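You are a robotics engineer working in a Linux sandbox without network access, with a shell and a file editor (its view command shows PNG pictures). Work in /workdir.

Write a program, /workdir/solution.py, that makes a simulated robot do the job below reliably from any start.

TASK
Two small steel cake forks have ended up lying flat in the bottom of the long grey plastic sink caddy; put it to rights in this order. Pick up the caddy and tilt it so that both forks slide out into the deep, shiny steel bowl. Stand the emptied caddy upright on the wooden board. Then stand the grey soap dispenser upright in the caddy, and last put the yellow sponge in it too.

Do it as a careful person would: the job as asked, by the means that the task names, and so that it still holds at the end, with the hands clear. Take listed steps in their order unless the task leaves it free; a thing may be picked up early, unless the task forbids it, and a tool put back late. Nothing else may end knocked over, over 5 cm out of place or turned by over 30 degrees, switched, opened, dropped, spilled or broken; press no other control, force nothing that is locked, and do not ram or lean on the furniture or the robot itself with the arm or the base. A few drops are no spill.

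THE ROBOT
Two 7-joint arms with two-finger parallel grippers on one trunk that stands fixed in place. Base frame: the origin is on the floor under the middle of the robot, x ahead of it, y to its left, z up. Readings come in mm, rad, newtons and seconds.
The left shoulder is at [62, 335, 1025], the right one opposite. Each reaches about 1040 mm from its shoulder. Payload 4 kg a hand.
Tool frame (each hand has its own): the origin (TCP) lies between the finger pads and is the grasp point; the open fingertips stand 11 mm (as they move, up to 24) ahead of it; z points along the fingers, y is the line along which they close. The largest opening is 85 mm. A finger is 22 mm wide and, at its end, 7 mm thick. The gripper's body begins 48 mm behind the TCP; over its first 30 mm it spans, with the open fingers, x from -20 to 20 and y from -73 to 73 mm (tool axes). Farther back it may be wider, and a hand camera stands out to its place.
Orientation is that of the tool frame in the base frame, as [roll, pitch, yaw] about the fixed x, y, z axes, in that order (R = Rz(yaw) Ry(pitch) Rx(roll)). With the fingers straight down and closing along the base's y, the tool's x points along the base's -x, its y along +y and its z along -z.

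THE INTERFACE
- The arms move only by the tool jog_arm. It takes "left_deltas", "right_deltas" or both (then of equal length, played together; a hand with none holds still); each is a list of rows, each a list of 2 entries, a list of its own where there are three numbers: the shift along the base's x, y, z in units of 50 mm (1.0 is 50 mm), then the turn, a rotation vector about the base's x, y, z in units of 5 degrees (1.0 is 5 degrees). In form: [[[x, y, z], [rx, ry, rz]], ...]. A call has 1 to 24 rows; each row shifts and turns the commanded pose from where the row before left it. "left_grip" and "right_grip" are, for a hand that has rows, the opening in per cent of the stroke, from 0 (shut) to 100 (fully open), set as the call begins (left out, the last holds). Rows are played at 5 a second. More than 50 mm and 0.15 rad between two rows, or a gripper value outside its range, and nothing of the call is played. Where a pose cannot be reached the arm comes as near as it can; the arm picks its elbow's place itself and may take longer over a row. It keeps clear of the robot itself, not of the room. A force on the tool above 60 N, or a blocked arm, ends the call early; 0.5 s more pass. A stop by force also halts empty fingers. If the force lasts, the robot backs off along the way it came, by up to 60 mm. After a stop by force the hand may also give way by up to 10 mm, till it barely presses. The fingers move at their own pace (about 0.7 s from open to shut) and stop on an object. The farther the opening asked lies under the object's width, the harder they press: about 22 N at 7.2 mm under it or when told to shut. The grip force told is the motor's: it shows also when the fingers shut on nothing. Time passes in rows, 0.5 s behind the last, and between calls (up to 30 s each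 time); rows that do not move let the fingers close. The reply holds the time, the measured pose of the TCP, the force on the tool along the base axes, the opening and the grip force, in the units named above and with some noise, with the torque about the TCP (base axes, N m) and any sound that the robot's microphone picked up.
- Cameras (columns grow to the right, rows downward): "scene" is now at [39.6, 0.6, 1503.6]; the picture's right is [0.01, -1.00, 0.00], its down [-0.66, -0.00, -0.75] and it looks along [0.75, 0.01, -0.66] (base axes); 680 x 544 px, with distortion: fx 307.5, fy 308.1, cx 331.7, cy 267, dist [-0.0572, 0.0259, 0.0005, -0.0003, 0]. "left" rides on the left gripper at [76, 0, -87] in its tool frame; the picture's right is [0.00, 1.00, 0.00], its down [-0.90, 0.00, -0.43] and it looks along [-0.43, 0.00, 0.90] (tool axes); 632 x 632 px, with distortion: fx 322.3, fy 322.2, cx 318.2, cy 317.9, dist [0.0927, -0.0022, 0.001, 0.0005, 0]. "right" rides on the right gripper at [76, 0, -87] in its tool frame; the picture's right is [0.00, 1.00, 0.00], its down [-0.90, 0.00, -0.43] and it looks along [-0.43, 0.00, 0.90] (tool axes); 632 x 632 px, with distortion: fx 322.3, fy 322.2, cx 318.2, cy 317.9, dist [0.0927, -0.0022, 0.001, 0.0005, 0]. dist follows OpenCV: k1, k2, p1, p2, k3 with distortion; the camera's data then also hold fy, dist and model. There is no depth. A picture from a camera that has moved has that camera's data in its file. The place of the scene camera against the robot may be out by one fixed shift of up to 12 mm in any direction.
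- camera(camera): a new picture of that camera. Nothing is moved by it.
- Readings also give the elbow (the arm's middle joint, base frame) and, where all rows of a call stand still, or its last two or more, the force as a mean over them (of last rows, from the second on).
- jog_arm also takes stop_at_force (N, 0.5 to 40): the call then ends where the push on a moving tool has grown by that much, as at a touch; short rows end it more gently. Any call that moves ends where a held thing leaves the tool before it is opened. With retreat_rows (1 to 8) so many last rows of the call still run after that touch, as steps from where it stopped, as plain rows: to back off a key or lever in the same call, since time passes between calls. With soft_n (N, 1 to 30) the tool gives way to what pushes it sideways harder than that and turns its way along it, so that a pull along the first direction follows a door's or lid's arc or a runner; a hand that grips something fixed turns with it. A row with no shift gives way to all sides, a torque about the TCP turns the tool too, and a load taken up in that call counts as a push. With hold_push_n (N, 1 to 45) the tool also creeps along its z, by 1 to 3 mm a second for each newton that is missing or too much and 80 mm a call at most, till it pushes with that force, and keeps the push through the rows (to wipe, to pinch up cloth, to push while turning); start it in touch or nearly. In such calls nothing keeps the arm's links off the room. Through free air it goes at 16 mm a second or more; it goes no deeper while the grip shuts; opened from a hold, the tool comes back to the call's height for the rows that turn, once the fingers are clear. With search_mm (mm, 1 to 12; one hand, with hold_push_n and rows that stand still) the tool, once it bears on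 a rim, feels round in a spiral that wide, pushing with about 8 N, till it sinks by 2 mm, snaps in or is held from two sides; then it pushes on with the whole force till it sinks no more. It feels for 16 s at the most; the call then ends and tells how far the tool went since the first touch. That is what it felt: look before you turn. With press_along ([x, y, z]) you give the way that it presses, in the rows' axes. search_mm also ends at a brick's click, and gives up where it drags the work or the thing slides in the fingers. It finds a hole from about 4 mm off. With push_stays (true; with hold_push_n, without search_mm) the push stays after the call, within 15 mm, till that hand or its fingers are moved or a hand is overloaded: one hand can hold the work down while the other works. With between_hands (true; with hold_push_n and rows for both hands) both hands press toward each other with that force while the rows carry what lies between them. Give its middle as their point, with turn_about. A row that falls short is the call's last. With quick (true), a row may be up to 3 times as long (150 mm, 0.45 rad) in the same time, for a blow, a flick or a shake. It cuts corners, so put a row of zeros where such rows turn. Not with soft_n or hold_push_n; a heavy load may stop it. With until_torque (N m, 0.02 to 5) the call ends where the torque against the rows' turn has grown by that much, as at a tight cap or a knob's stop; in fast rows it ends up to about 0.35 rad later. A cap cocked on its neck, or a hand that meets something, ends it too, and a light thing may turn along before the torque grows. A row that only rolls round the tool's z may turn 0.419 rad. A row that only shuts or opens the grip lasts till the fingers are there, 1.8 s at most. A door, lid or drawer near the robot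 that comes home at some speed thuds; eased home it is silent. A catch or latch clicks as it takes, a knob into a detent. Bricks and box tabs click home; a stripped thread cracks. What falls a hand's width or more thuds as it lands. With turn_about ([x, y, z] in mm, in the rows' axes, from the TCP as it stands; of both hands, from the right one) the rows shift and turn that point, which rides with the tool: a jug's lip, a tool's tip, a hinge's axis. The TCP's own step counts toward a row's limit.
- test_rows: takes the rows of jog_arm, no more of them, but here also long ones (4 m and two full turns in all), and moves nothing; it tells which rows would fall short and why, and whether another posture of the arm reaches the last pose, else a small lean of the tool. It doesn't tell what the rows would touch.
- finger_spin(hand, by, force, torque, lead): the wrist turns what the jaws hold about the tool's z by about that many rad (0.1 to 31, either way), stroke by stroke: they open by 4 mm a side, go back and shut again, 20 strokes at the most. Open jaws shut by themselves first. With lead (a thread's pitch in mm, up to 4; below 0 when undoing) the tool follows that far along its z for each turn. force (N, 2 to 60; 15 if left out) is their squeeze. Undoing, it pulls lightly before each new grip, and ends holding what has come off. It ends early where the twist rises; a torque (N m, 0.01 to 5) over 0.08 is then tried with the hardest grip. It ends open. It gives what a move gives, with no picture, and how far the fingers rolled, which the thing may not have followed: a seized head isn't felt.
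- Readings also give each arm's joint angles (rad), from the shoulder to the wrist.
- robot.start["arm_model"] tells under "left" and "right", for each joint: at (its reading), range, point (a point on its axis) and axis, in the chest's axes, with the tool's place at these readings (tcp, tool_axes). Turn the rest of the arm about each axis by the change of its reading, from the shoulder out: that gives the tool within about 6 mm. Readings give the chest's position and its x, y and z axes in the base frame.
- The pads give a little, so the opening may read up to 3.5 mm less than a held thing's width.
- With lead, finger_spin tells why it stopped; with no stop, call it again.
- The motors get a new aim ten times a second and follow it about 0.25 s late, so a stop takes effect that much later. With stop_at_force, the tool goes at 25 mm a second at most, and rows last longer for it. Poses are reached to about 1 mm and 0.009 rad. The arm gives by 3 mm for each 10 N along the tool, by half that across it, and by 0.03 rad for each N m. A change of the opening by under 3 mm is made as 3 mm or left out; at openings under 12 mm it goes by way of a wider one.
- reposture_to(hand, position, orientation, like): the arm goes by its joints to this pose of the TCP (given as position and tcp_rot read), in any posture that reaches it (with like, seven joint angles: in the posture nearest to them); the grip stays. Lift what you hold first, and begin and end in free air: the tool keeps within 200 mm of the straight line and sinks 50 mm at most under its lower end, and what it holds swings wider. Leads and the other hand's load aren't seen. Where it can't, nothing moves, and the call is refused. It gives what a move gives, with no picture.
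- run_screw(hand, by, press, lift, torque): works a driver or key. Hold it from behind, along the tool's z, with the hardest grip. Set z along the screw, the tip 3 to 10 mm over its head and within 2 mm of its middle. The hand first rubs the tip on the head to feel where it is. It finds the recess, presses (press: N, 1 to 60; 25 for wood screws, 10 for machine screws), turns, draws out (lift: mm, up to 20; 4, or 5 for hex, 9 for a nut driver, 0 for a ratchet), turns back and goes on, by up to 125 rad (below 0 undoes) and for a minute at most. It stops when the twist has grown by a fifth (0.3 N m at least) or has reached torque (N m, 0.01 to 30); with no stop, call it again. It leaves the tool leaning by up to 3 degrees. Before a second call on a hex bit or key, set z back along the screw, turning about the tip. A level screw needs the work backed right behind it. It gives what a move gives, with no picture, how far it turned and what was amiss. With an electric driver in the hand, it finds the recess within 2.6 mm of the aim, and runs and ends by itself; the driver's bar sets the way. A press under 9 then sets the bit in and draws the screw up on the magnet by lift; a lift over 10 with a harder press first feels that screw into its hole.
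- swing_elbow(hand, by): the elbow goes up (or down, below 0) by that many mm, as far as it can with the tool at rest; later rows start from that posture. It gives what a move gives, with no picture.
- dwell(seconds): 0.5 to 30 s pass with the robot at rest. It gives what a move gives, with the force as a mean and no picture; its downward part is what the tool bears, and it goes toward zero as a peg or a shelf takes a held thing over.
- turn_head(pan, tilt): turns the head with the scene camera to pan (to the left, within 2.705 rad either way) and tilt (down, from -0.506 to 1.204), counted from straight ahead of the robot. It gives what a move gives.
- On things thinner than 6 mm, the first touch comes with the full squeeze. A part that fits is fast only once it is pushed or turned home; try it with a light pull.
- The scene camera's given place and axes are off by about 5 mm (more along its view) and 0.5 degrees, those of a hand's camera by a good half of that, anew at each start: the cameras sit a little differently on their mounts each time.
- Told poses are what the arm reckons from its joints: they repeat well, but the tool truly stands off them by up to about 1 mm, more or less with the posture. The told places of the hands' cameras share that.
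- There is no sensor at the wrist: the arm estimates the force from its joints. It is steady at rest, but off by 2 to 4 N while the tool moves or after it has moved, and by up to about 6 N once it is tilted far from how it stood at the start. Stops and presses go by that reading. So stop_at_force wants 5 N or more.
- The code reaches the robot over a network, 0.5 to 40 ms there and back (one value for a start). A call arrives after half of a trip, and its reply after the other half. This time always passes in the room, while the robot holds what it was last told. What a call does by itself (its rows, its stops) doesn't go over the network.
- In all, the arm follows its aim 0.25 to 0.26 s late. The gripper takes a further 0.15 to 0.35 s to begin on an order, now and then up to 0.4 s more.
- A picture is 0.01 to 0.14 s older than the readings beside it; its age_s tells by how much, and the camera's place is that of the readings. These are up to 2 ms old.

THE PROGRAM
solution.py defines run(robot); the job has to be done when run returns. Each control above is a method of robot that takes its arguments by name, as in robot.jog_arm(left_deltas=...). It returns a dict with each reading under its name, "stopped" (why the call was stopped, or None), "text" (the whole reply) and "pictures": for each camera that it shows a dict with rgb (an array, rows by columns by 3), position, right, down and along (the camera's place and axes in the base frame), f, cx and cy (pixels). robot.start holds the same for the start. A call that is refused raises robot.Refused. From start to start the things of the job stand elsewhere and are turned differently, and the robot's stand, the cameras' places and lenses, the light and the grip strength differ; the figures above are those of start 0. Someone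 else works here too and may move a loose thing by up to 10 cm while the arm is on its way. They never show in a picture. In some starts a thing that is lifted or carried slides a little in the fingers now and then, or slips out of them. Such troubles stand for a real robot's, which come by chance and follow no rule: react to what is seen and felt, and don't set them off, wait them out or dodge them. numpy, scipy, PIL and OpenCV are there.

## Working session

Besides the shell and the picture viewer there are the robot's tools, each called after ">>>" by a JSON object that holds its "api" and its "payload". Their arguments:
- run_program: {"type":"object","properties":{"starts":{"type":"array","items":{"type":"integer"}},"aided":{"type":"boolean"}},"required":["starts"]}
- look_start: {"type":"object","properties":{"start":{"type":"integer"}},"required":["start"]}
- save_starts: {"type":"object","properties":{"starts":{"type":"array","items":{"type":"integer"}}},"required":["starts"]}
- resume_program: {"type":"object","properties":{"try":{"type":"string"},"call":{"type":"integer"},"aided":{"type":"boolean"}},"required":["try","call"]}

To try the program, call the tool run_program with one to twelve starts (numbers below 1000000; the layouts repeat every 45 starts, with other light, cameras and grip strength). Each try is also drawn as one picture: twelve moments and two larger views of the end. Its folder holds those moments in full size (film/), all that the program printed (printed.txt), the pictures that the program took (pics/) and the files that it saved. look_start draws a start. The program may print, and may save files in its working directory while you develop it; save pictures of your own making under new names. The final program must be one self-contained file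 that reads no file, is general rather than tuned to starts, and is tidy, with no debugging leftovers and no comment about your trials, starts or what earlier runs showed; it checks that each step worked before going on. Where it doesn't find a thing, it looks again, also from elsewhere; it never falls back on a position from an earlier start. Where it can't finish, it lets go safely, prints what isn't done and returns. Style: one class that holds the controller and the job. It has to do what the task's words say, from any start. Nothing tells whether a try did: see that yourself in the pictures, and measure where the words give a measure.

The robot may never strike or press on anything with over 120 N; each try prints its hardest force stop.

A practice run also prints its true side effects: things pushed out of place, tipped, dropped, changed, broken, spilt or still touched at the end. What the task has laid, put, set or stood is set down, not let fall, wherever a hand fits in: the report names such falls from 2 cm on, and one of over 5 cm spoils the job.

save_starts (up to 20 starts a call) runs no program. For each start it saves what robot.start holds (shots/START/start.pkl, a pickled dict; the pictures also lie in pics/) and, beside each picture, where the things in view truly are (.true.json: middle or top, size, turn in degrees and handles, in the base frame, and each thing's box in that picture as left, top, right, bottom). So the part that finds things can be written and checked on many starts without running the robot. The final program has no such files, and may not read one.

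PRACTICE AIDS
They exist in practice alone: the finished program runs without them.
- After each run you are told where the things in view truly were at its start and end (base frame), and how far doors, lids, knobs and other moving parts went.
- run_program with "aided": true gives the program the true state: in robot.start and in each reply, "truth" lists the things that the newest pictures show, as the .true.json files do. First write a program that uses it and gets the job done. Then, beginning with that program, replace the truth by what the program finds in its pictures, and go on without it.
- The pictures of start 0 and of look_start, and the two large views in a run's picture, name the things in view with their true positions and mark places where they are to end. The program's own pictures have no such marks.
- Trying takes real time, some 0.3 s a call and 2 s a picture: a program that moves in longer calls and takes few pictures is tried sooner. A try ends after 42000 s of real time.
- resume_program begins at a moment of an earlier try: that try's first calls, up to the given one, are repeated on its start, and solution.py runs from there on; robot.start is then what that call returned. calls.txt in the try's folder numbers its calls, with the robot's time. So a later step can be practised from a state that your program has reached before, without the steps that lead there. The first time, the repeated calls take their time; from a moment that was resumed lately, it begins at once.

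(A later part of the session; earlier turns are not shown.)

```bash
cd /workdir; cat src/00_head.py
```

```text
"""Empty the sink caddy into the steel bowl, stand it on the board and stock it.

Lengths are in mm. A pose is a 4x4 matrix in the base frame; a thing's own frame
has its origin in the middle of its foot, x along its length and z up.
"""
import collections
import copy
import functools
import itertools
import types

import cv2
import numpy as np
from scipy import spatial
from scipy.spatial.transform import Rotation

HANDS = ("left", "right")
CAMERAS = ("scene", *HANDS)
COUNTER = 900.0
STROKE = 85.0

# Sizes of the things: length, width, height.
CADDY = (204.0, 90.0, 55.0)
CADDY_INSIDE = (188.0, 73.0)
CADDY_WALL = 6.0
BOARD = (190.0, 145.0, 12.0)
SPONGE = (50.0, 50.0, 30.0)
BOWL_RADIUS, BOWL_HEIGHT = 73.0, 111.0
BOTTLE_WIDTH, NECK_WIDTH, NECK_HEIGHT = 56.0, 24.0, 124.0
NARROWING = ((25, 26, 52), (136, 120, 102))  # openings of the fingers round the bottle, and how high up

# How edges look: the middle and half range of the blueness inside them, the same for the
# greenness, the step in each that counts as plain, and the weights of that step in hue, of a step
# to brighter inside and of any step in brightness. The counter's own colour counts as neutral.
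LOOKS = {
    "grey": (0.08, 0.2, 0.0, 0.12, 0.04, np.inf, 0.85, 0.0, 0.15),
    "hollow": (0.2, 0.18, 0.0, 0.12, np.inf, np.inf, 0.0, -0.6, 0.0),
    "pale": (0.12, 0.11, 0.0, 0.12, 0.06, np.inf, 0.35, 0.0, 0.65),
    "wood": (-0.5, 0.38, 0.03, 0.15, -0.2, np.inf, 0.8, 0.0, 0.2),
    "yellow": (-0.95, 0.75, 0.4, 0.3, np.inf, 0.15, 0.85, 0.0, 0.15),
    "white": (0.0, 0.11, 0.0, 0.12, np.inf, np.inf, 0.0, 0.75, 0.25),
    "shaded": (0.0, 0.11, 0.0, 0.12, np.inf, np.inf, 0.0, 0.15, 0.75),
    "dark": (0.0, 9.0, 0.0, 9.0, np.inf, np.inf, 0.0, -1.0, 0.0),
    "light": (0.0, 9.0, 0.0, 9.0, np.inf, np.inf, 0.0, 1.0, 0.0),
    "any": (0.0, 9.0, 0.0, 9.0, np.inf, np.inf, 0.0, 0.0, 1.0),
}
# The convex parts of each thing: a look, then rings of length, width, corner radius, height (, x).
PARTS = {
    "board": (("wood", (189, 144, 1, 0), (189, 144, 1, 10)),),
    "caddy": (("grey", (186, 74, 12.5, 0), (205, 92, 18, 55)),),
    "bowl": (("any", (72, 72, 36, 0), (114, 114, 57, 40), (147, 147, 73.5, 111)),),
    "dispenser": (("pale", (52, 52, 26, 0), (55, 55, 27.5, 15), (55, 55, 27.5, 90), (20, 20, 10, 112)),
                  ("white", (56, 20, 3, 151, 17), (56, 20, 3, 159.5, 17))),
    "sponge": (("yellow", (50, 50, 3.5, 0), (50, 50, 3.5, 29.5)),),
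}
RIMS = {"caddy": ("hollow", (183, 72, 9, 53)), "bowl": ("any", (147, 147, 73.5, 111))}
# The edges of an open finger's pad that its hand's camera sees, as a line in the tool frame.
PAD = ((-10.8, 42.3, -16.4), (-10.8, 42.3, 11.3), (9.1, 42.3, 10.3), (9.1, 50, 10.3), (9.1, 50, -24.2),
       (9.1, 44.9, -24.2), (9.1, 44.9, 10.3))
# The ways in which each thing can lie: the height at which its colour shows, the headings worth
# trying, and its pose (position, yaw, pitch, roll) over the point under its middle.
LIES = {
    "board": ((12, range(0, 180, 6), ()),),
    "caddy": ((30, range(0, 180, 6), ()),),
    "bowl": ((60, (0,), ()),),
    "dispenser": ((50, range(0, 360, 45), ()), (28, range(0, 360, 10), ((-50, 0, 28), 0, 90))),
    "sponge": ((20, range(0, 90, 15), ()), (30, range(0, 180, 15), ((0, 15, 25), 0, 0, 90))),
}
ALIKE = {"board": 180, "caddy": 180, "bowl": 1, "dispenser": 360, "sponge": 90}  # after such a turn
FOUND = {"board": 0.45, "caddy": 0.48, "bowl": 0.64, "dispenser": 0.5, "sponge": 0.3}  # least agreement

# What each thing fills, as upright blocks: x0, x1, y0, y1, z0, z1, corner radius.
SOLIDS = {
    "caddy": ((-102, 102, 36, 45, 0, 55, 0), (-102, 102, -45, -36, 0, 55, 0),
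              (93, 102, -45, 45, 0, 55, 0), (-102, -93, -45, 45, 0, 55, 0),
              (-95, 95, -38, 38, 0, 9, 0)),
    "bowl": ((-60, 60, -60, 60, 0, 55, 60), (-75, 75, -75, 75, 55, 111, 75)),
    "board": ((-95, 95, -73, 73, 0, 12, 0),),
    "sponge": ((-26, 26, -26, 26, 0, 30, 0),),
    "dispenser": ((-28, 28, -28, 28, 0, 88, 28), (-22, 22, -22, 22, 88, 104, 22),
                  (-15, 15, -15, 15, 104, 146, 15), (-13, 47, -12, 12, 146, 162, 5)),
}

# The kitchen's fittings, in a frame at the inner corner of the counter's edge with x across
# the sink's run and y along it. Where that frame lies is measured anew from the pictures.
SINK = (265.0, 348.0, 180.0)  # x, y, radius
BASIN_RADIUS, BASIN_FLOOR = 168.0, 749.0
BASIN_EXIT = (230.0, 310.0, 0.0)  # a thing comes up out of the sink here, clear of the tap
FITTINGS = (
    (585, 700, -700, 1200, 0, 2500, 0), (-900, 700, -700, -575, 0, 2500, 0),  # walls
    (574, 700, 280, 1200, 0, 2500, 0),  # window
    (265, 600, -600, 315, 1372, 2500, 0), (-900, 600, -600, -278, 1372, 2500, 0),  # wall units
    (235, 600, -600, 315, 1480, 2500, 0), (-900, 600, -600, -250, 1480, 2500, 0),  # their handles
    (-560, 360, -600, -410, 1090, 1400, 0),  # shelf
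    (272, 600, -385, 10, 900, 1025, 15), (298, 426, -126, 3, 900, 1106, 40),  # rack, spoons
    (140, 272, -440, -308, 900, 1065, 66),  # stacked bowls
    (-270, -20, -490, -303, 900, 1035, 30), (-395, -319, -288, -212, 900, 1030, 38),  # glasses
    (-570, -355, -560, -255, 900, 1125, 40),  # jug
    (-695, -580, -295, -178, 900, 965, 57),  # cup and saucer
    (478, 528, 352, 404, 900, 1200, 25), (300, 520, 360, 402, 1110, 1215, 20),  # tap
    (298, 345, 362, 408, 1040, 1130, 23),  # spout
    (480, 516, 305, 360, 938, 974, 5), (404, 500, 298, 319, 950, 976, 8),  # lever
    (410, 580, 560, 740, 900, 1150, 80), (20, 240, 590, 830, 900, 960, 30),  # plant, cloth
    (0, 600, 800, 1200, 900, 1000, 0), (90, 330, 880, 1200, 900, 1120, 50),  # hob, pot
)
UNSEEN = ((0, 600, -600, 600, 900, 1065, 0), (-600, 600, -600, 0, 900, 1065, 0))
SURVEY = ((110, -70, 930), (-130, -130, 920), (470, 150, 990),  # points to look at, in this order
          (180, 120, 930), (120, -230, 920), (-330, -110, 920), (270, 360, 900), (60, 400, 900))
TRUNK = ((-150, 115, -400, 400, 0, 900, 20), (-130, 110, -110, 110, 900, 1620, 90))

# Openings of the fingers for each thing: to squeeze it, and the least that shows that it is held;
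# then by how much they open to let it go.
Hold = collections.namedtuple("Hold", "squeeze least release")
HOLDS = {"caddy": Hold(0, 2.5, 22), "dispenser": Hold(0, 17, 18), "sponge": Hold(33, 25, 12)}
SUPPORTS = {"caddy": "board", "dispenser": "caddy", "sponge": "caddy"}  # where each thing is to end
STANDOFF = 100.0  # how far back along the fingers a grasp begins and ends
CARRY_HEIGHTS = (75, 150, 215)
POUR_TILTS = (78, 88, 98, 108, 118)
SHAKE_TILTS = (118, 108, 98, 88, 78, 88, 98, 108, 118, 128, 118)
POUR_BACK = 55.0  # the caddy's lip stays this far short of the bowl's middle: forks topple far over it
POUR_GAP = 12.0
FORK_ROOM = -42.0  # a fork that stands in the far end reaches to here; the fingers stay behind it
DISPENSER_SEAT = 54.0  # from the middle of the caddy
WRIST = 310.0  # the wrist joint lies this far behind the TCP
EASY_REACH, FULL_REACH = 690.0, 730.0  # from the shoulder to the wrist
UNFIT = 1000.0  # a plan that costs this much collides or is out of reach


class GiveUp(Exception):
    """A step cannot be finished."""


class Mishap(Exception):
    """An attempt went wrong, but the step can be tried again."""


def pose(position=(0, 0, 0), yaw=0.0, pitch=0.0, roll=0.0):
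    """Poses from positions and angles in degrees; the arguments broadcast."""
    position = np.asarray(position, float)
    angles = np.stack(np.broadcast_arrays(roll, pitch, yaw, position[..., 0])[:3], -1)
    out = np.zeros(angles.shape[:-1] + (4, 4))
    turns = Rotation.from_euler("xyz", angles.reshape(-1, 3), degrees=True).as_matrix()
    out[..., :3, :3] = turns.reshape(angles.shape + (3,))
    out[..., :3, 3] = position
    out[..., 3, 3] = 1
    return out


def tool_pose(position, heading, lean):
    """A hand leaning from the vertical toward a heading; its camera is on the heading's side."""
    return pose(position, heading, -np.asarray(lean, float), 180.0)


def inverse(poses):
    return np.linalg.inv(poses)


def apply(poses, points):
    """Points (k, 3) given in the frames of poses (..., 4, 4), as (..., k, 3)."""
    return np.asarray(points, float) @ poses[..., :3, :3].swapaxes(-1, -2) + poses[..., None, :3, 3]


def shifted(poses, shift):
    out = np.array(poses)
    out[..., :3, 3] += shift
    return out


def yaw_of(poses):
    return np.degrees(np.arctan2(poses[..., 1, 0], poses[..., 0, 0]))


def tilt_of(poses):
    return np.degrees(np.arccos(np.clip(poses[..., 2, 2], -1, 1)))


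def is_tipped(place):
    return bool(tilt_of(place) > 20)


def turn_between(a, b):
    """Rotation vectors, about the base's axes, that take the poses a to the poses b."""
    turn = b[..., :3, :3] @ a[..., :3, :3].swapaxes(-1, -2)
    return Rotation.from_matrix(turn.reshape(-1, 3, 3)).as_rotvec().reshape(turn.shape[:-1])


def glide(a, b, steps, long_way=False):
    """The poses (..., steps, 4, 4) after a, up to b, shifting and turning evenly."""
    a, b = np.broadcast_arrays(a, b)
    turn = turn_between(a, b)
    angle = np.linalg.norm(turn, axis=-1, keepdims=True) + 1e-9
    turn = turn * np.where(np.asarray(long_way)[..., None], 1 - 2 * np.pi / angle, 1)
    share = np.arange(1, steps + 1)[:, None] / steps
    part = turn[..., None, :] * share
    turns = Rotation.from_rotvec(part.reshape(-1, 3)).as_matrix().reshape(part.shape + (3,))
    out = np.repeat(a[..., None, :, :], steps, -3)
    out[..., :3, :3] = turns @ out[..., :3, :3]
    out[..., :3, 3] += (b - a)[..., None, :3, 3] * share
    return out


def combinations(*choices):
    """All combinations of the choices, as one array for each of them."""
    return np.array(list(itertools.product(*choices)), float).T


def blocks(frame, bounds):
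    """Rows of x, y, cosine, sine, half length, half width, corner radius, bottom, top."""
    bounds = np.array(bounds, float)
    middle = apply(frame, np.c_[bounds[:, 0:2].mean(1), bounds[:, 2:4].mean(1), bounds[:, 4]])
    yaw = np.full(len(bounds), np.radians(yaw_of(frame)))
    return np.c_[middle[:, :2], np.cos(yaw), np.sin(yaw), np.diff(bounds[:, 0:2]) / 2,
                 np.diff(bounds[:, 2:4]) / 2, bounds[:, 6], bounds[:, 4:6] + frame[2, 3]]


def around(centres, radii):
    return [(x - r, x + r, y - r, y + r, z - r, z + r, r) for (x, y, z), r in zip(centres, radii)]


def clearance(centres, radii, obstacles):
    """The smallest gap between spheres (n, k, 3) and blocks, for each of the n."""
    gap = np.full(len(centres), 200.0)
    low, high = centres.min(0) - radii[:, None], centres.max(0) + radii[:, None]
    for x, y, cos, sin, long, wide, corner, bottom, top in obstacles:
        reach = np.abs([[cos, sin], [sin, cos]]) @ (long, wide)
        near = ((low < (x + reach[0] + 60, y + reach[1] + 60, top + 60))
                & (high > (x - reach[0] - 60, y - reach[1] - 60, bottom - 60))).all(1)
        if not near.any():
            continue
        dx, dy, z = np.moveaxis(centres[:, near] - (x, y, 0), -1, 0)
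        u = np.abs(dx * cos + dy * sin) - long + corner
        v = np.abs(dy * cos - dx * sin) - wide + corner
        flat = np.hypot(u.clip(0), v.clip(0)) + np.maximum(u, v).clip(None, 0) - corner
        high_by = np.maximum(bottom - z, z - top)
        away = np.hypot(flat.clip(0), high_by.clip(0)) + np.maximum(flat, high_by).clip(None, 0)
        gap = np.minimum(gap, (away - radii[near]).min(1))
    return gap


def on_counter(points, margin):
    """Whether points, given in the kitchen's frame, lie over the counter and not over the sink."""
    x, y = points[..., 0], points[..., 1]
    return (np.maximum(x, -y) > margin) & (np.hypot(x - SINK[0], y - SINK[1]) > SINK[2] + margin)


def over_worktop(points):
    """How far points, given in the kitchen's frame, are clear of the worktop and the sink."""
    x, y, z = np.moveaxis(points, -1, 0)
    in_sink = BASIN_RADIUS - np.hypot(x - SINK[0], y - SINK[1])
    aside, above = np.maximum(in_sink, np.minimum(-x, y)), z - COUNTER
    gap = np.hypot(aside.clip(0), above.clip(0)) + np.maximum(aside, above).clip(None, 0)
    return np.where(in_sink > 0, np.minimum(gap, z - BASIN_FLOOR), gap)


def fingertip(opening):
    """How far the fingertips stand ahead of the TCP."""
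    return np.sqrt(57.1 ** 2 - (opening / 2 - 4.9) ** 2) - 32.0


def hand_spheres(opening):
    """Spheres (x, y, z, radius) in the tool frame that cover the hand and its camera."""
    tip, half = fingertip(opening), opening / 2
    spheres = [(0, 0, -68, 20), (0, 0, -112, 42), (0, 0, -155, 45), (0, 0, -205, 47),
               (0, 0, -255, 48), (0, 0, -308, 60), (83, 0, -98, 28), (52, 0, -116, 13),
               (58, 0, -155, 22)]
    for side in (-1, 1):
        spheres += [(x, side * (half + 3.5), tip - back, 3.8)
                    for x in (-7.5, 7.5) for back in (3.5, 14, 25)]
        spheres += [(x, side * (half + 7), tip - 36, 7) for x in (-6, 6)]
        spheres += [(0, side * (half + 13), tip - 52, 15), (0, side * 25, -68, 20),
                    (0, side * (46 + opening / 7), -66, 17), (0, side * 50, -86, 18),
                    (58, side * 30, -155, 20), (-48, side * 8, -93, 15), (-48, side * 8, -111, 15)]
    return np.array(spheres, float)


def load_spheres(name):
    """Spheres (x, y, z, radius) in a thing's frame that outline it while it is carried."""
    if name == "caddy":
        return np.c_[combinations((-92, -46, 0, 46, 92), (-35, 35), (10, 45)).T, np.full(20, 10.0)]
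    if name == "sponge":
        return np.c_[combinations((-22, 22), (-22, 22), (4, 26)).T, np.full(8, 4.0)]
    return np.array([(0, 0, 18, 28), (0, 0, 70, 28), (0, 0, 108, 15), (0, 0, 130, 10), (0, 0, 155, 11),
                     (18, 0, 155, 11), (36, 0, 155, 11)], float)


def width_between_pads(name, grips):
    if name == "sponge":
        return np.abs(grips[..., 1, :3]).round() @ SPONGE - 3
    if name == "dispenser":
        return np.where(inverse(grips)[..., 2, 3] > NECK_HEIGHT - 20, NECK_WIDTH, BOTTLE_WIDTH)
    return np.full(grips.shape[:-2], CADDY_WALL)


def lowest(places, name):
    if name == "dispenser":
        ends = apply(places, [(0, 0, 0), (0, 0, 90)])[..., 2]
        return ends.min(-1) - BOTTLE_WIDTH / 2 * np.sin(np.radians(tilt_of(places)))
    spheres = load_spheres(name)
    return (apply(places, spheres[:, :3])[..., 2] - spheres[:, 3]).min(-1)


def solid(name, place):
    """The blocks that a thing fills, also when it lies on its side."""
    if not is_tipped(place):
        return blocks(place, SOLIDS[name])
    spheres = load_spheres(name)
    return blocks(pose(), around(apply(place, spheres[:, :3]), spheres[:, 3]))


def raised(places, name, floor):
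    """The places, moved up or down until the thing's lowest point is at the floor."""
    return shifted(places, (floor - lowest(places, name))[..., None] * (0, 0, 1))


def cheapest(cost, count):
    order = np.argsort(cost)[:count]
    return order[cost[order] < UNFIT]


def backed(tools, distance):
    return tools @ pose((0, 0, -distance))


def best_of_each(cost, groups, count):
    """Indices of the lowest costs within each of some equal runs."""
    cost = cost.reshape(groups, -1)
    return (np.argsort(cost, axis=1)[:, :count] + cost.shape[1] * np.arange(groups)[:, None]).ravel()
```

```bash
cd /workdir; cat src/10_ctl.py src/30_see.py src/90_tail.py src/91_devtail.py src/92_mishaps.py
```

```text
class CaddyJob:
    """Controller of the two arms and the job that they do."""

    def __init__(self, robot):
        self.robot = robot
        self.state = robot.start
        self.arms = {hand: self.read_arm(hand) for hand in HANDS}
        self.rests = {}
        self.random = np.random.default_rng(0)
        self.mounts = {camera: pose() for camera in CAMERAS}  # corrections of the cameras' frames
        self.tints = {camera: [] for camera in CAMERAS}  # the counter's colour as each camera sees it
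        self.room = None
        self.things = {}
        self.end_costs = (0.0, 0.0)
        self.poured = False
        self.tried = []  # poses of the tool at earlier grasps
        self.held = None  # name, hand and the thing's pose in the tool frame
        self.origin = None  # where that thing was picked up
        self.width = 0.0  # the opening of the fingers round it, when last checked

    # ------------------------------------------------------------------ readings and moves

    def call(self, control, **arguments):
        reply = getattr(self.robot, control)(**arguments)
        if "left_position" in reply:
            self.state = reply
        return reply

    def tool(self, hand):
        roll, pitch, yaw = np.degrees(self.state[hand + "_tcp_rot"])
        return pose(self.state[hand + "_position"], yaw, pitch, roll)

    def joints(self, hand):
        return np.array(self.state[hand + "_joint angles"], float)

    def opening(self, hand):
        return float(np.clip(self.state[hand + "_grip_width"], 0, STROKE))

    @staticmethod
    def rows(start, path, stride, sweep):
        """Rows that follow a path of poses, each at most stride mm and sweep rad long."""
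        path = np.concatenate([start[None], path.reshape(-1, 4, 4)])
        lengths = np.maximum(np.linalg.norm(np.diff(path[:, :3, 3], axis=0), axis=1) / stride,
                             np.linalg.norm(turn_between(path[:-1], path[1:]), axis=1) / sweep)
        fine = np.concatenate([path[:1]] + [glide(a, b, 16) for a, b in zip(path, path[1:])])
        along = np.r_[0, np.cumsum(np.repeat(lengths / 16 + 1e-9, 16))]
        marks = np.linspace(0, along[-1], int(along[-1]) + 2)
        index = np.interp(marks, along, np.arange(len(fine)))
        first = index.astype(int).clip(0, len(fine) - 2)
        share = (index - first)[:, None]
        stops = fine[first]
        stops[:, :3, :3] = Rotation.from_rotvec(
            turn_between(stops, fine[first + 1]) * share).as_matrix() @ stops[:, :3, :3]
        stops[:, :3, 3] += (fine[first + 1] - fine[first])[:, :3, 3] * share
        return np.stack([np.diff(stops[:, :3, 3], axis=0) / 50,
                         np.degrees(turn_between(stops[:-1], stops[1:])) / 5], 1).tolist()

    def follow(self, hand, path, stride=30.0, sweep=0.1, **options):
        """Moves a hand along a path; tells whether it came to the end."""
        rows = self.rows(self.tool(hand), path, stride, sweep)
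        for first in range(0, len(rows), 24):
            reply = self.call("jog_arm", **{hand + "_deltas": rows[first:first + 24]}, **options)
            if reply["stopped"] or "out of reach" in reply["text"]:
                break
        return self.is_at(hand, path.reshape(-1, 4, 4)[-1])

    def is_at(self, hand, goal):
        tool = self.tool(hand)
        return (np.linalg.norm(tool[:3, 3] - goal[:3, 3]) < 5
                and np.linalg.norm(turn_between(tool, goal)) < 0.04)

    def grip(self, hand, opening):
        still = [[[0, 0, 0], [0, 0, 0]]] * 4
        self.call("jog_arm", **{hand + "_deltas": still, hand + "_grip": 100 * opening / STROKE})
        return self.opening(hand)

    # -------------------------------------------------------------------------- kinematics

    def read_arm(self, hand):
        model = self.robot.start["arm_model"][hand]
        chest = pose(self.robot.start["chest position"])
        chest[:3, :3] = np.transpose(self.robot.start["chest axes"])
        tool = pose(model["tcp"])
        tool[:3, :3] = Rotation.from_matrix(np.transpose(model["tool_axes"])).as_matrix()
        axes = np.array(model["axis"]) @ chest[:3, :3].T
        axes /= np.linalg.norm(axes, axis=1, keepdims=True)
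        return {"at": np.array(model["at"]), "range": np.array(model["range"]), "axes": axes,
                "cross": np.cross(np.eye(3), axes[:, None]), "tool": chest @ tool,
                "points": apply(chest, model["point"])}

    def forward(self, hand, q):
        """Tool poses, joint places and joint axes for the postures q (n, 7)."""
        arm = self.arms[hand]
        frame = np.tile(np.eye(4), (len(q), 1, 1))
        step = frame.copy()
        points, axes = [], []
        for angle, point, axis, cross in zip((q - arm["at"]).T[..., None, None],
                                             arm["points"], arm["axes"], arm["cross"]):
            points.append(frame[:, :3, :3] @ point + frame[:, :3, 3])
            axes.append(frame[:, :3, :3] @ axis)
            turn = np.eye(3) + np.sin(angle) * cross + (1 - np.cos(angle)) * (cross @ cross)
            step[:, :3, :3], step[:, :3, 3] = turn, point - turn @ point
            frame = frame @ step
        return frame @ arm["tool"], np.stack(points, 1), np.stack(axes, 1)

    def solve(self, hand, q, goals, rounds):
        """Postures near q that reach the goals, and by how many mm each misses."""
        low, high = self.arms[hand]["range"].T
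        for turn in range(rounds + 1):
            tools, points, axes = self.forward(hand, q)
            error = np.c_[(goals - tools)[:, :3, 3] / 400, turn_between(tools, goals)]
            if turn == rounds:
                return q, 400 * np.linalg.norm(error, axis=1)
            moves = np.concatenate([np.cross(axes, tools[:, None, :3, 3] - points) / 400, axes], 2)
            gram = moves.swapaxes(1, 2) @ moves + 1e-3 * np.eye(6)
            change = (moves @ np.linalg.solve(gram, error[..., None]))[..., 0]
            change *= 0.5 / np.abs(change).max(1, keepdims=True).clip(0.5)
            q = (q + change).clip(low, high)

    def postures(self, hand, goals):
        """Several elbow-up postures for each goal: the goals' indices and the postures."""
        arm = self.arms[hand]
        shoulder = arm["points"][1]
        wrists = backed(goals, WRIST)[:, :3, 3] - shoulder
        within = np.flatnonzero(np.linalg.norm(wrists, axis=1) < FULL_REACH)
        bearing = np.arctan2(wrists[within, 1], wrists[within, 0]) * arm["axes"][0, 2]
        swivel, flip = combinations((-0.8, 0, 0.8), (-1, 1))
        seeds = np.zeros((len(within), len(flip), 7))
        seeds[..., 0] = bearing[:, None] + swivel
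        seeds[..., 1], seeds[..., 2], seeds[..., 3] = 0.5, swivel * self.handedness(hand), 1.3
        seeds[..., 5] = 0.7 * flip
        index = np.repeat(within, len(flip))
        if not len(index):
            return index, np.zeros((0, 7))
        q = seeds.reshape(-1, 7)
        for _ in range(3):
            tools, _, axes = self.forward(hand, q)
            spin = (turn_between(tools, goals[index]) * axes[:, 6]).sum(1)
            q[:, 6] = (q[:, 6] + spin + np.pi) % (2 * np.pi) - np.pi
            q, miss = self.solve(hand, q, goals[index], 6)
        return index[miss < 1], q[miss < 1]

    def handedness(self, hand):
        arm = self.arms[hand]
        upper_arm = arm["points"][3] - arm["points"][1]
        return -np.sign(arm["axes"][0, 2] * (arm["axes"][2] @ upper_arm))

    def body(self, hand, q, opening):
        """Centres (n, k, 3) and radii of spheres that cover an arm from above its shoulder on."""
        tools, points, _ = self.forward(hand, q)
        shoulder, elbow, wrist = points[:, 1:2], points[:, 3:4], points[:, 5:6]
        upper = shoulder + (elbow - shoulder) * np.linspace(0.45, 1, 5)[:, None]
        fore = elbow + (wrist - elbow) * np.linspace(0.2, 0.8, 4)[:, None]
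        spheres = hand_spheres(opening)
        return (np.concatenate([upper, fore, apply(tools, spheres[:, :3])], 1),
                np.r_[[58.0] * 5, [52.0] * 4, spheres[:, 3]])


    # ------------------------------------------------------------------------------ seeing

    def snap(self, camera):
        """A new view by one of the cameras."""
        picture = self.call("camera", camera=camera)["pictures"][camera]
        return self.view_of(camera, picture)

    def view_of(self, camera, picture):
        """A picture with the arms blanked out and with the counter's colour taken as neutral."""
        centres, radii = zip(*(self.body(hand, self.joints(hand)[None], self.opening(hand)) for hand in HANDS))
        view = make_view(picture, np.concatenate(centres, 1)[0], np.concatenate(radii) + 4)
        view.camera, view.frame = camera, view.frame @ self.mounts[camera]
        view.tool = self.tool(camera) if camera in HANDS else None
        if self.room is not None and not self.held:
            _, blue, green, shown = sample(view, self.free_spots(25))
            self.tints[camera] += list(np.c_[blue, green][shown > 0.99])
        if self.tints[camera]:
            view.layers[..., 1:3] -= np.median(self.tints[camera], axis=0)
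        return view

    def free_spots(self, step):
        """Points on the counter that none of the fittings takes up."""
        spots = combinations(np.arange(-750, 580, step), np.arange(-570, 800, step), (COUNTER,)).T
        spots = spots[on_counter(spots, 0)]
        gaps = clearance(spots[:, None] + (0, 0, 20), np.zeros(1), blocks(pose(), FITTINGS))
        return apply(self.room, spots[gaps > 0])

    def find_room(self, view):
        """The kitchen's frame, from the sink and the counter's edge in a view, or None."""
        sink, rows = pose((-SINK[0], -SINK[1], 0)), marks_of("room")
        middles = combinations(range(150, 1100, 12), range(-900, 900, 12), (0,)).T
        scores = agreement([view], marks_of("sink"), pose(middles) @ sink, 6, (-4, 4))
        rooms = pose(middles[distinct(middles, scores, 150, 13), None], np.arange(0, 360, 1.5)) @ sink
        stands = inverse(rooms)[..., :3, 3]
        rooms = rooms[(stands[..., 0] < -100) & (stands[..., 1] > 100)]
        scores = agreement([view], rows, rooms, 6, (-5, 5))
        rooms = np.array([refine([view], rows, room, room, (0, 0, 0.05, 30, 30, 0))
                          for room in rooms[distinct(rooms[:, :3, 3], scores, 5, 25)]])
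        scores = agreement([view], rows, rooms, 3, (-4, 0, 4))
        return rooms[scores.argmax()] if scores.max() > 0.45 else None

    def remount(self, views, move):
        """Corrects a camera's frame and its views, in which everything showed moved by that much."""
        change = inverse(move)
        self.mounts[views[0].camera] = self.mounts[views[0].camera] @ change
        for view in views:
            view.frame = view.frame @ change

    def calibrate_hand(self, views):
        """Measures how a hand's camera sits, by the open fingers in its views."""
        bare = [copy.copy(view) for view in views]
        for view in bare:
            view.frame, view.layers = pose(), np.maximum(view.layers, np.float32((-9, -9, -9, 1)))
        pads = placed(marks_of("pads"), inverse(views[0].frame) @ views[0].tool)
        self.remount(views, search(bare, pads, pose(), pose(), (0.004, 0.004, 0.004, 2.5, 2.5, 3.7), 0.7))

    def calibrate_head(self, view):
        """Measures how the head's camera sits, by all that the hands' cameras have found."""
        known = {**self.things, "room": self.room}
        rows = np.concatenate([placed(marks_of(name), place) for name, place in known.items()])
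        move = search([view], rows, pose(), view.frame, (0.008, 0.008, 0.008, 8, 8, 10), 3)
        self.remount([view], inverse(view.frame) @ move @ view.frame)

    def resting_spots(self, name):
        """Points on the counter, the board and the floors of sink and caddy where a thing can be."""
        spots = self.free_spots(10)
        if name in HOLDS:
            x, y = combinations(range(-140, 141, 10), range(-140, 141, 10))
            basin = np.c_[x + SINK[0], y + SINK[1], 0 * x + BASIN_FLOOR][np.hypot(x, y) < BASIN_RADIUS - 20]
            spots = np.r_[spots, apply(self.room, basin)]
        for support, size, height in (("board", BOARD[:2], BOARD[2]), ("caddy", CADDY_INSIDE, CADDY_WALL)):
            if support in self.things and name in HOLDS and name != support:
                over = np.abs(apply(inverse(self.things[support]), spots)[:, :2]) < np.array(size) / 2
                spots[over.all(1), 2] = self.things[support][2, 3] + height
        for other in {"caddy", "bowl"} & set(self.things) if name in ("dispenser", "sponge") else ():
            spots = spots[clearance(spots[:, None] + (0, 0, 30), np.zeros(1), solid(other, self.things[other])) > 10]
        return spots

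    def guesses(self, name, views, prior):
        """For each way in which a thing can lie, its likely places, going by its colour alone."""
        spots, look = self.resting_spots(name), LOOKS[PARTS[name][0][0]]
        if prior is not None:
            spots = spots[np.linalg.norm(spots[:, :2] - prior[:2, 3], axis=1) < 140]
        for height, yaws, lie in LIES[name]:
            points = spots[:, None] + combinations((-10, 10), (-10, 10), (height,)).T
            _, blue, green, shown = np.stack([sample(view, points) for view in views], 1)
            unlike_counter = (blue / look[4] + green / look[5]).clip(0, 2.5)
            fit = fits_colour(look, blue, green) * (0.5 + 0.2 * unlike_counter) * (shown > 0.99)
            fit = fit.sum((0, 2)) / ((shown > 0.99).sum((0, 2)) + 1)
            likely = np.argsort(-fit)[:12000 // len(yaws)]
            yield (pose(spots[likely[fit[likely] > 0.2], None], yaws) @ pose(*lie)).reshape(-1, 4, 4)

    def find(self, name, views, prior=None):
        """A thing's place as the views show it, or None; with a prior place, only near that."""
        others, places = self.others(name), []
        for tipped, guesses in enumerate(self.guesses(name, views, prior)):
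            rows = marks_of(name, tipped)
            for place in shortlist(views, rows, guesses, others) if len(guesses) else ():
                for reaches in ((14, 10, 7), (7, 5, 4, 3)):
                    if name == "dispenser":
                        spun = place @ pose(yaw=np.arange(0, 360, 10))
                        place = spun[agreement(views, rows, spun, 3, (-2, 2), others).argmax()]
                    place = refine(views, rows, place, pose(place[:3, 3]), (0, 0, 0.3, 20, 20, tipped),
                                   reaches, others)
                places.append(place)
        if prior is not None:
            freedom = (0, 0, 0.15 if name == "dispenser" else 0.02, 3, 3, 0)
            places.append(refine(views, marks_of(name, is_tipped(prior)), prior, pose(prior[:3, 3]), freedom,
                                 (8, 6, 4, 3), others))
        if not places:
            return None
        scores = np.array([agreement(views, marks_of(name, is_tipped(place)), place[None], 2.5, (-1.5, 1.5), others)[0]
                           - 0.06 * is_tipped(place) for place in places])
        if prior is not None:
            scores[-1] += 0.05
        self.dbg = np.array(places), scores
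        place = places[scores.argmax()]
        if prior is not None and not is_tipped(place):
            place = place @ pose(yaw=ALIKE[name] * np.round(yaw_of(inverse(place) @ prior) / ALIKE[name]))
        stays = prior is not None and np.linalg.norm((place - prior)[:3, 3]) < 6
        return place if scores.max() > FOUND[name] - 0.1 * stays else None

    def is_in_sight(self, name, views):
        """Whether most of a thing, at the place where it was last seen, would show in a view."""
        others = self.others(name)
        lines = [outline(view, marks_of(name), self.things[name][None], others) for view in views]
        return any(np.average((sample(view, line.points)[3] > 0.99) & line.clear, weights=line.length) > 0.7
                   for view, line in zip(views, lines))

    def measure_load(self, views):
        """The held thing's pose in the tool frame; it can slide and turn between the pads."""
        name, hand, grip = self.held
        if name == "dispenser":  # its pump blocks the hand's view, but the opening tells if it sank far
            sunk = np.interp(self.opening(hand), *NARROWING) - inverse(grip)[2, 3]
            return grip @ pose((0, 0, -sunk)) if self.opening(hand) < self.width - 3 else grip
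        tool, rows = self.tool(hand), marks_of(name)
        down = tool[:3, :3] @ (tool[2, :3] * (-1, 0, -1))
        places = pose(np.outer(range(0, 72, 6), down)) @ tool @ grip
        good, seen, _ = tally(views, rows, places, 3, (-3, 3))
        places = np.array([places[0], *(search(views, rows, places[k], tool, (0.01, 0.07, 0.01, 10, 1, 10), 2.5)
                                        for k in sorted({0, (good - 0.3 * seen).argmax()}))])
        good, seen, _ = tally(views, rows, places, 2.5, (-1.5, 1.5))
        self.dbg = places, good, seen
        merit = good - 0.3 * seen
        merit[0] += 5 + 0.05 * seen[0]
        return inverse(tool) @ places[merit.argmax()]

    def sees_forks(self, place, view):
        """Whether something narrow, bright and less blue than the caddy shows on its floor."""
        floor = apply(place, combinations(range(-88, 89), range(-32, 33), (CADDY_WALL + 1,)).T)
        bright, blue, _, shown = sample(view, floor).reshape(4, 177, 65)
        shown = (shown > 0.99) & ~hides("caddy", place, view.frame[:3, 3], floor).reshape(shown.shape)
        ridges = cv2.morphologyEx(np.where(shown, bright, 9).astype(np.float32), cv2.MORPH_TOPHAT, np.ones((17, 17)))
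        self.dbg = bright, blue, shown, ridges
        self.fk = (shown & (ridges > 0.25) & (blue < 0.1)).sum()
        return (shown & (ridges > 0.25) & (blue < 0.1)).sum() > 220

def run(robot):
    CaddyJob(robot).run()

class Logger:
    def __init__(s, robot):
        s.r=robot; s.start=robot.start; s.Refused=robot.Refused; s.log=[('start',{},{k:v for k,v in robot.start.items() if k!='pictures'})]; s.notes={}; s.events=[]
    def __getattr__(s, name):
        def f(**k):
            try: r=getattr(s.r,name)(**k)
            except s.Refused as e:
                s.log.append((name,k,{'refused':str(e)})); print('REFUSED',name,str(e)[:80]); raise
            s.log.append((name,k,{a:b for a,b in r.items() if a!='pictures'}))
            if r.get('stopped') and 'stop_at_force' not in k: print('STOPPED',len(s.log)-1,name,r['stopped'][:70])
            return r
        return f
class DevJob(CaddyJob):
    def ev(s,kind,**k):
        import time
        s.robot.events.append(dict(k,kind=kind,call=len(s.robot.log)-1,cpu=time.process_time()))
    def snap(s,camera):
        import inspect
        v=super().snap(camera); L=s.robot; v.call=len(L.log)-1
        L.notes[v.call]=dict(camera=camera,held=s.held,things=dict(s.things),room=s.room,mounts=dict(s.mounts),tint=np.median(s.tints[camera],axis=0) if s.tints[camera] else 0,state={k:v for k,v in s.state.items() if k!='pictures'},stack=[f.function for f in inspect.stack()[1:8] if f.function[0]!='<'])
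        return v
    def find(s,name,views,prior=None):
        s.dbg=None; p=super().find(name,views,prior); s.ev('find',name=name,views=[v.call for v in views],prior=prior,p=p,dbg=s.dbg,things=dict(s.things)); return p
    def measure_load(s,views):
        s.dbg=None; g=super().measure_load(views); t=s.tool(s.held[1]); s.ev('load',name=s.held[0],views=[v.call for v in views],prior=t@s.held[2],p=t@g,tool=t,dbg=s.dbg,w=s.opening(s.held[1])); return g
    def sees_forks(s,place,view):
        r=super().sees_forks(place,view); s.ev('forks',views=[view.call],p=place,n=s.fk); return r
    def options_for(s,name,goals=()):
        o=super().options_for(name,goals); s.ev('options',name=name+'*'*bool(goals),best=[(c,h,g) for c,h,_,g,_ in o[:1]],n=len(o)); return o
    def lower(s,goal,slack):
        _,hand,grip=s.held; r=super().lower(goal,slack); s.ev('lower',gap=(s.tool(hand)@grip-goal)[2,3],ok=r); return r
def run(robot):
    import pickle
    L=Logger(robot); job=DevJob(L)
    try: job.run()
    finally:
        pickle.dump((L.log,L.notes),open('log.pkl','wb')); pickle.dump(L.events,open('events.pkl','wb'))

class MishapJob(DevJob):
    """Stages mishaps by plain gripper orders, to exercise the recovery code."""
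    done=False
    def close_on(s,name,hand,grasp):
        super().close_on(name,hand,grasp)
    def pick_up(s,name,options):
        if name!='dispenser' or s.done: return super().pick_up(name,options)
        s.done=True; mode=MODES[int(abs(s.things['caddy'][0,3])*7+abs(s.things['bowl'][1,3])*3)//40%len(MODES)]; print('STAGED',mode)
        super().pick_up(name,options); _,hand,grip=s.held
        if mode=='neck':
            s.follow(hand,shifted(s.tool(hand),(0,0,-36)),stride=4,stop_at_force=7); s.grip(hand,62); s.follow(hand,shifted(s.tool(hand),(0,0,62)),stride=8); s.grip(hand,0)
            s.follow(hand,shifted(s.tool(hand),(0,0,20)),stride=8); s.check_load()
        else:
            goal=s.things[name].copy(); goal[:3,3]=apply(s.room,[(262+s.random.uniform(-30,30),270,940)])[0]
            s.follow(hand,goal@inverse(grip),stride=15); s.grip(hand,80); s.check_load()
    def errand(s,name):
        if name=='caddy': s.look_at(apply(s.things['bowl'],[(0,0,60)])[0],270)
        super().errand(name)
        if name=='caddy': s.look_at(apply(s.things['bowl'],[(0,0,60)])[0],270)
MODES=('neck',)
def run(robot):
    import pickle
    L=Logger(robot); job=MishapJob(L)
    try: job.run()
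    finally:
        pickle.dump((L.log,L.notes),open('log.pkl','wb')); pickle.dump(L.events,open('events.pkl','wb'))
```

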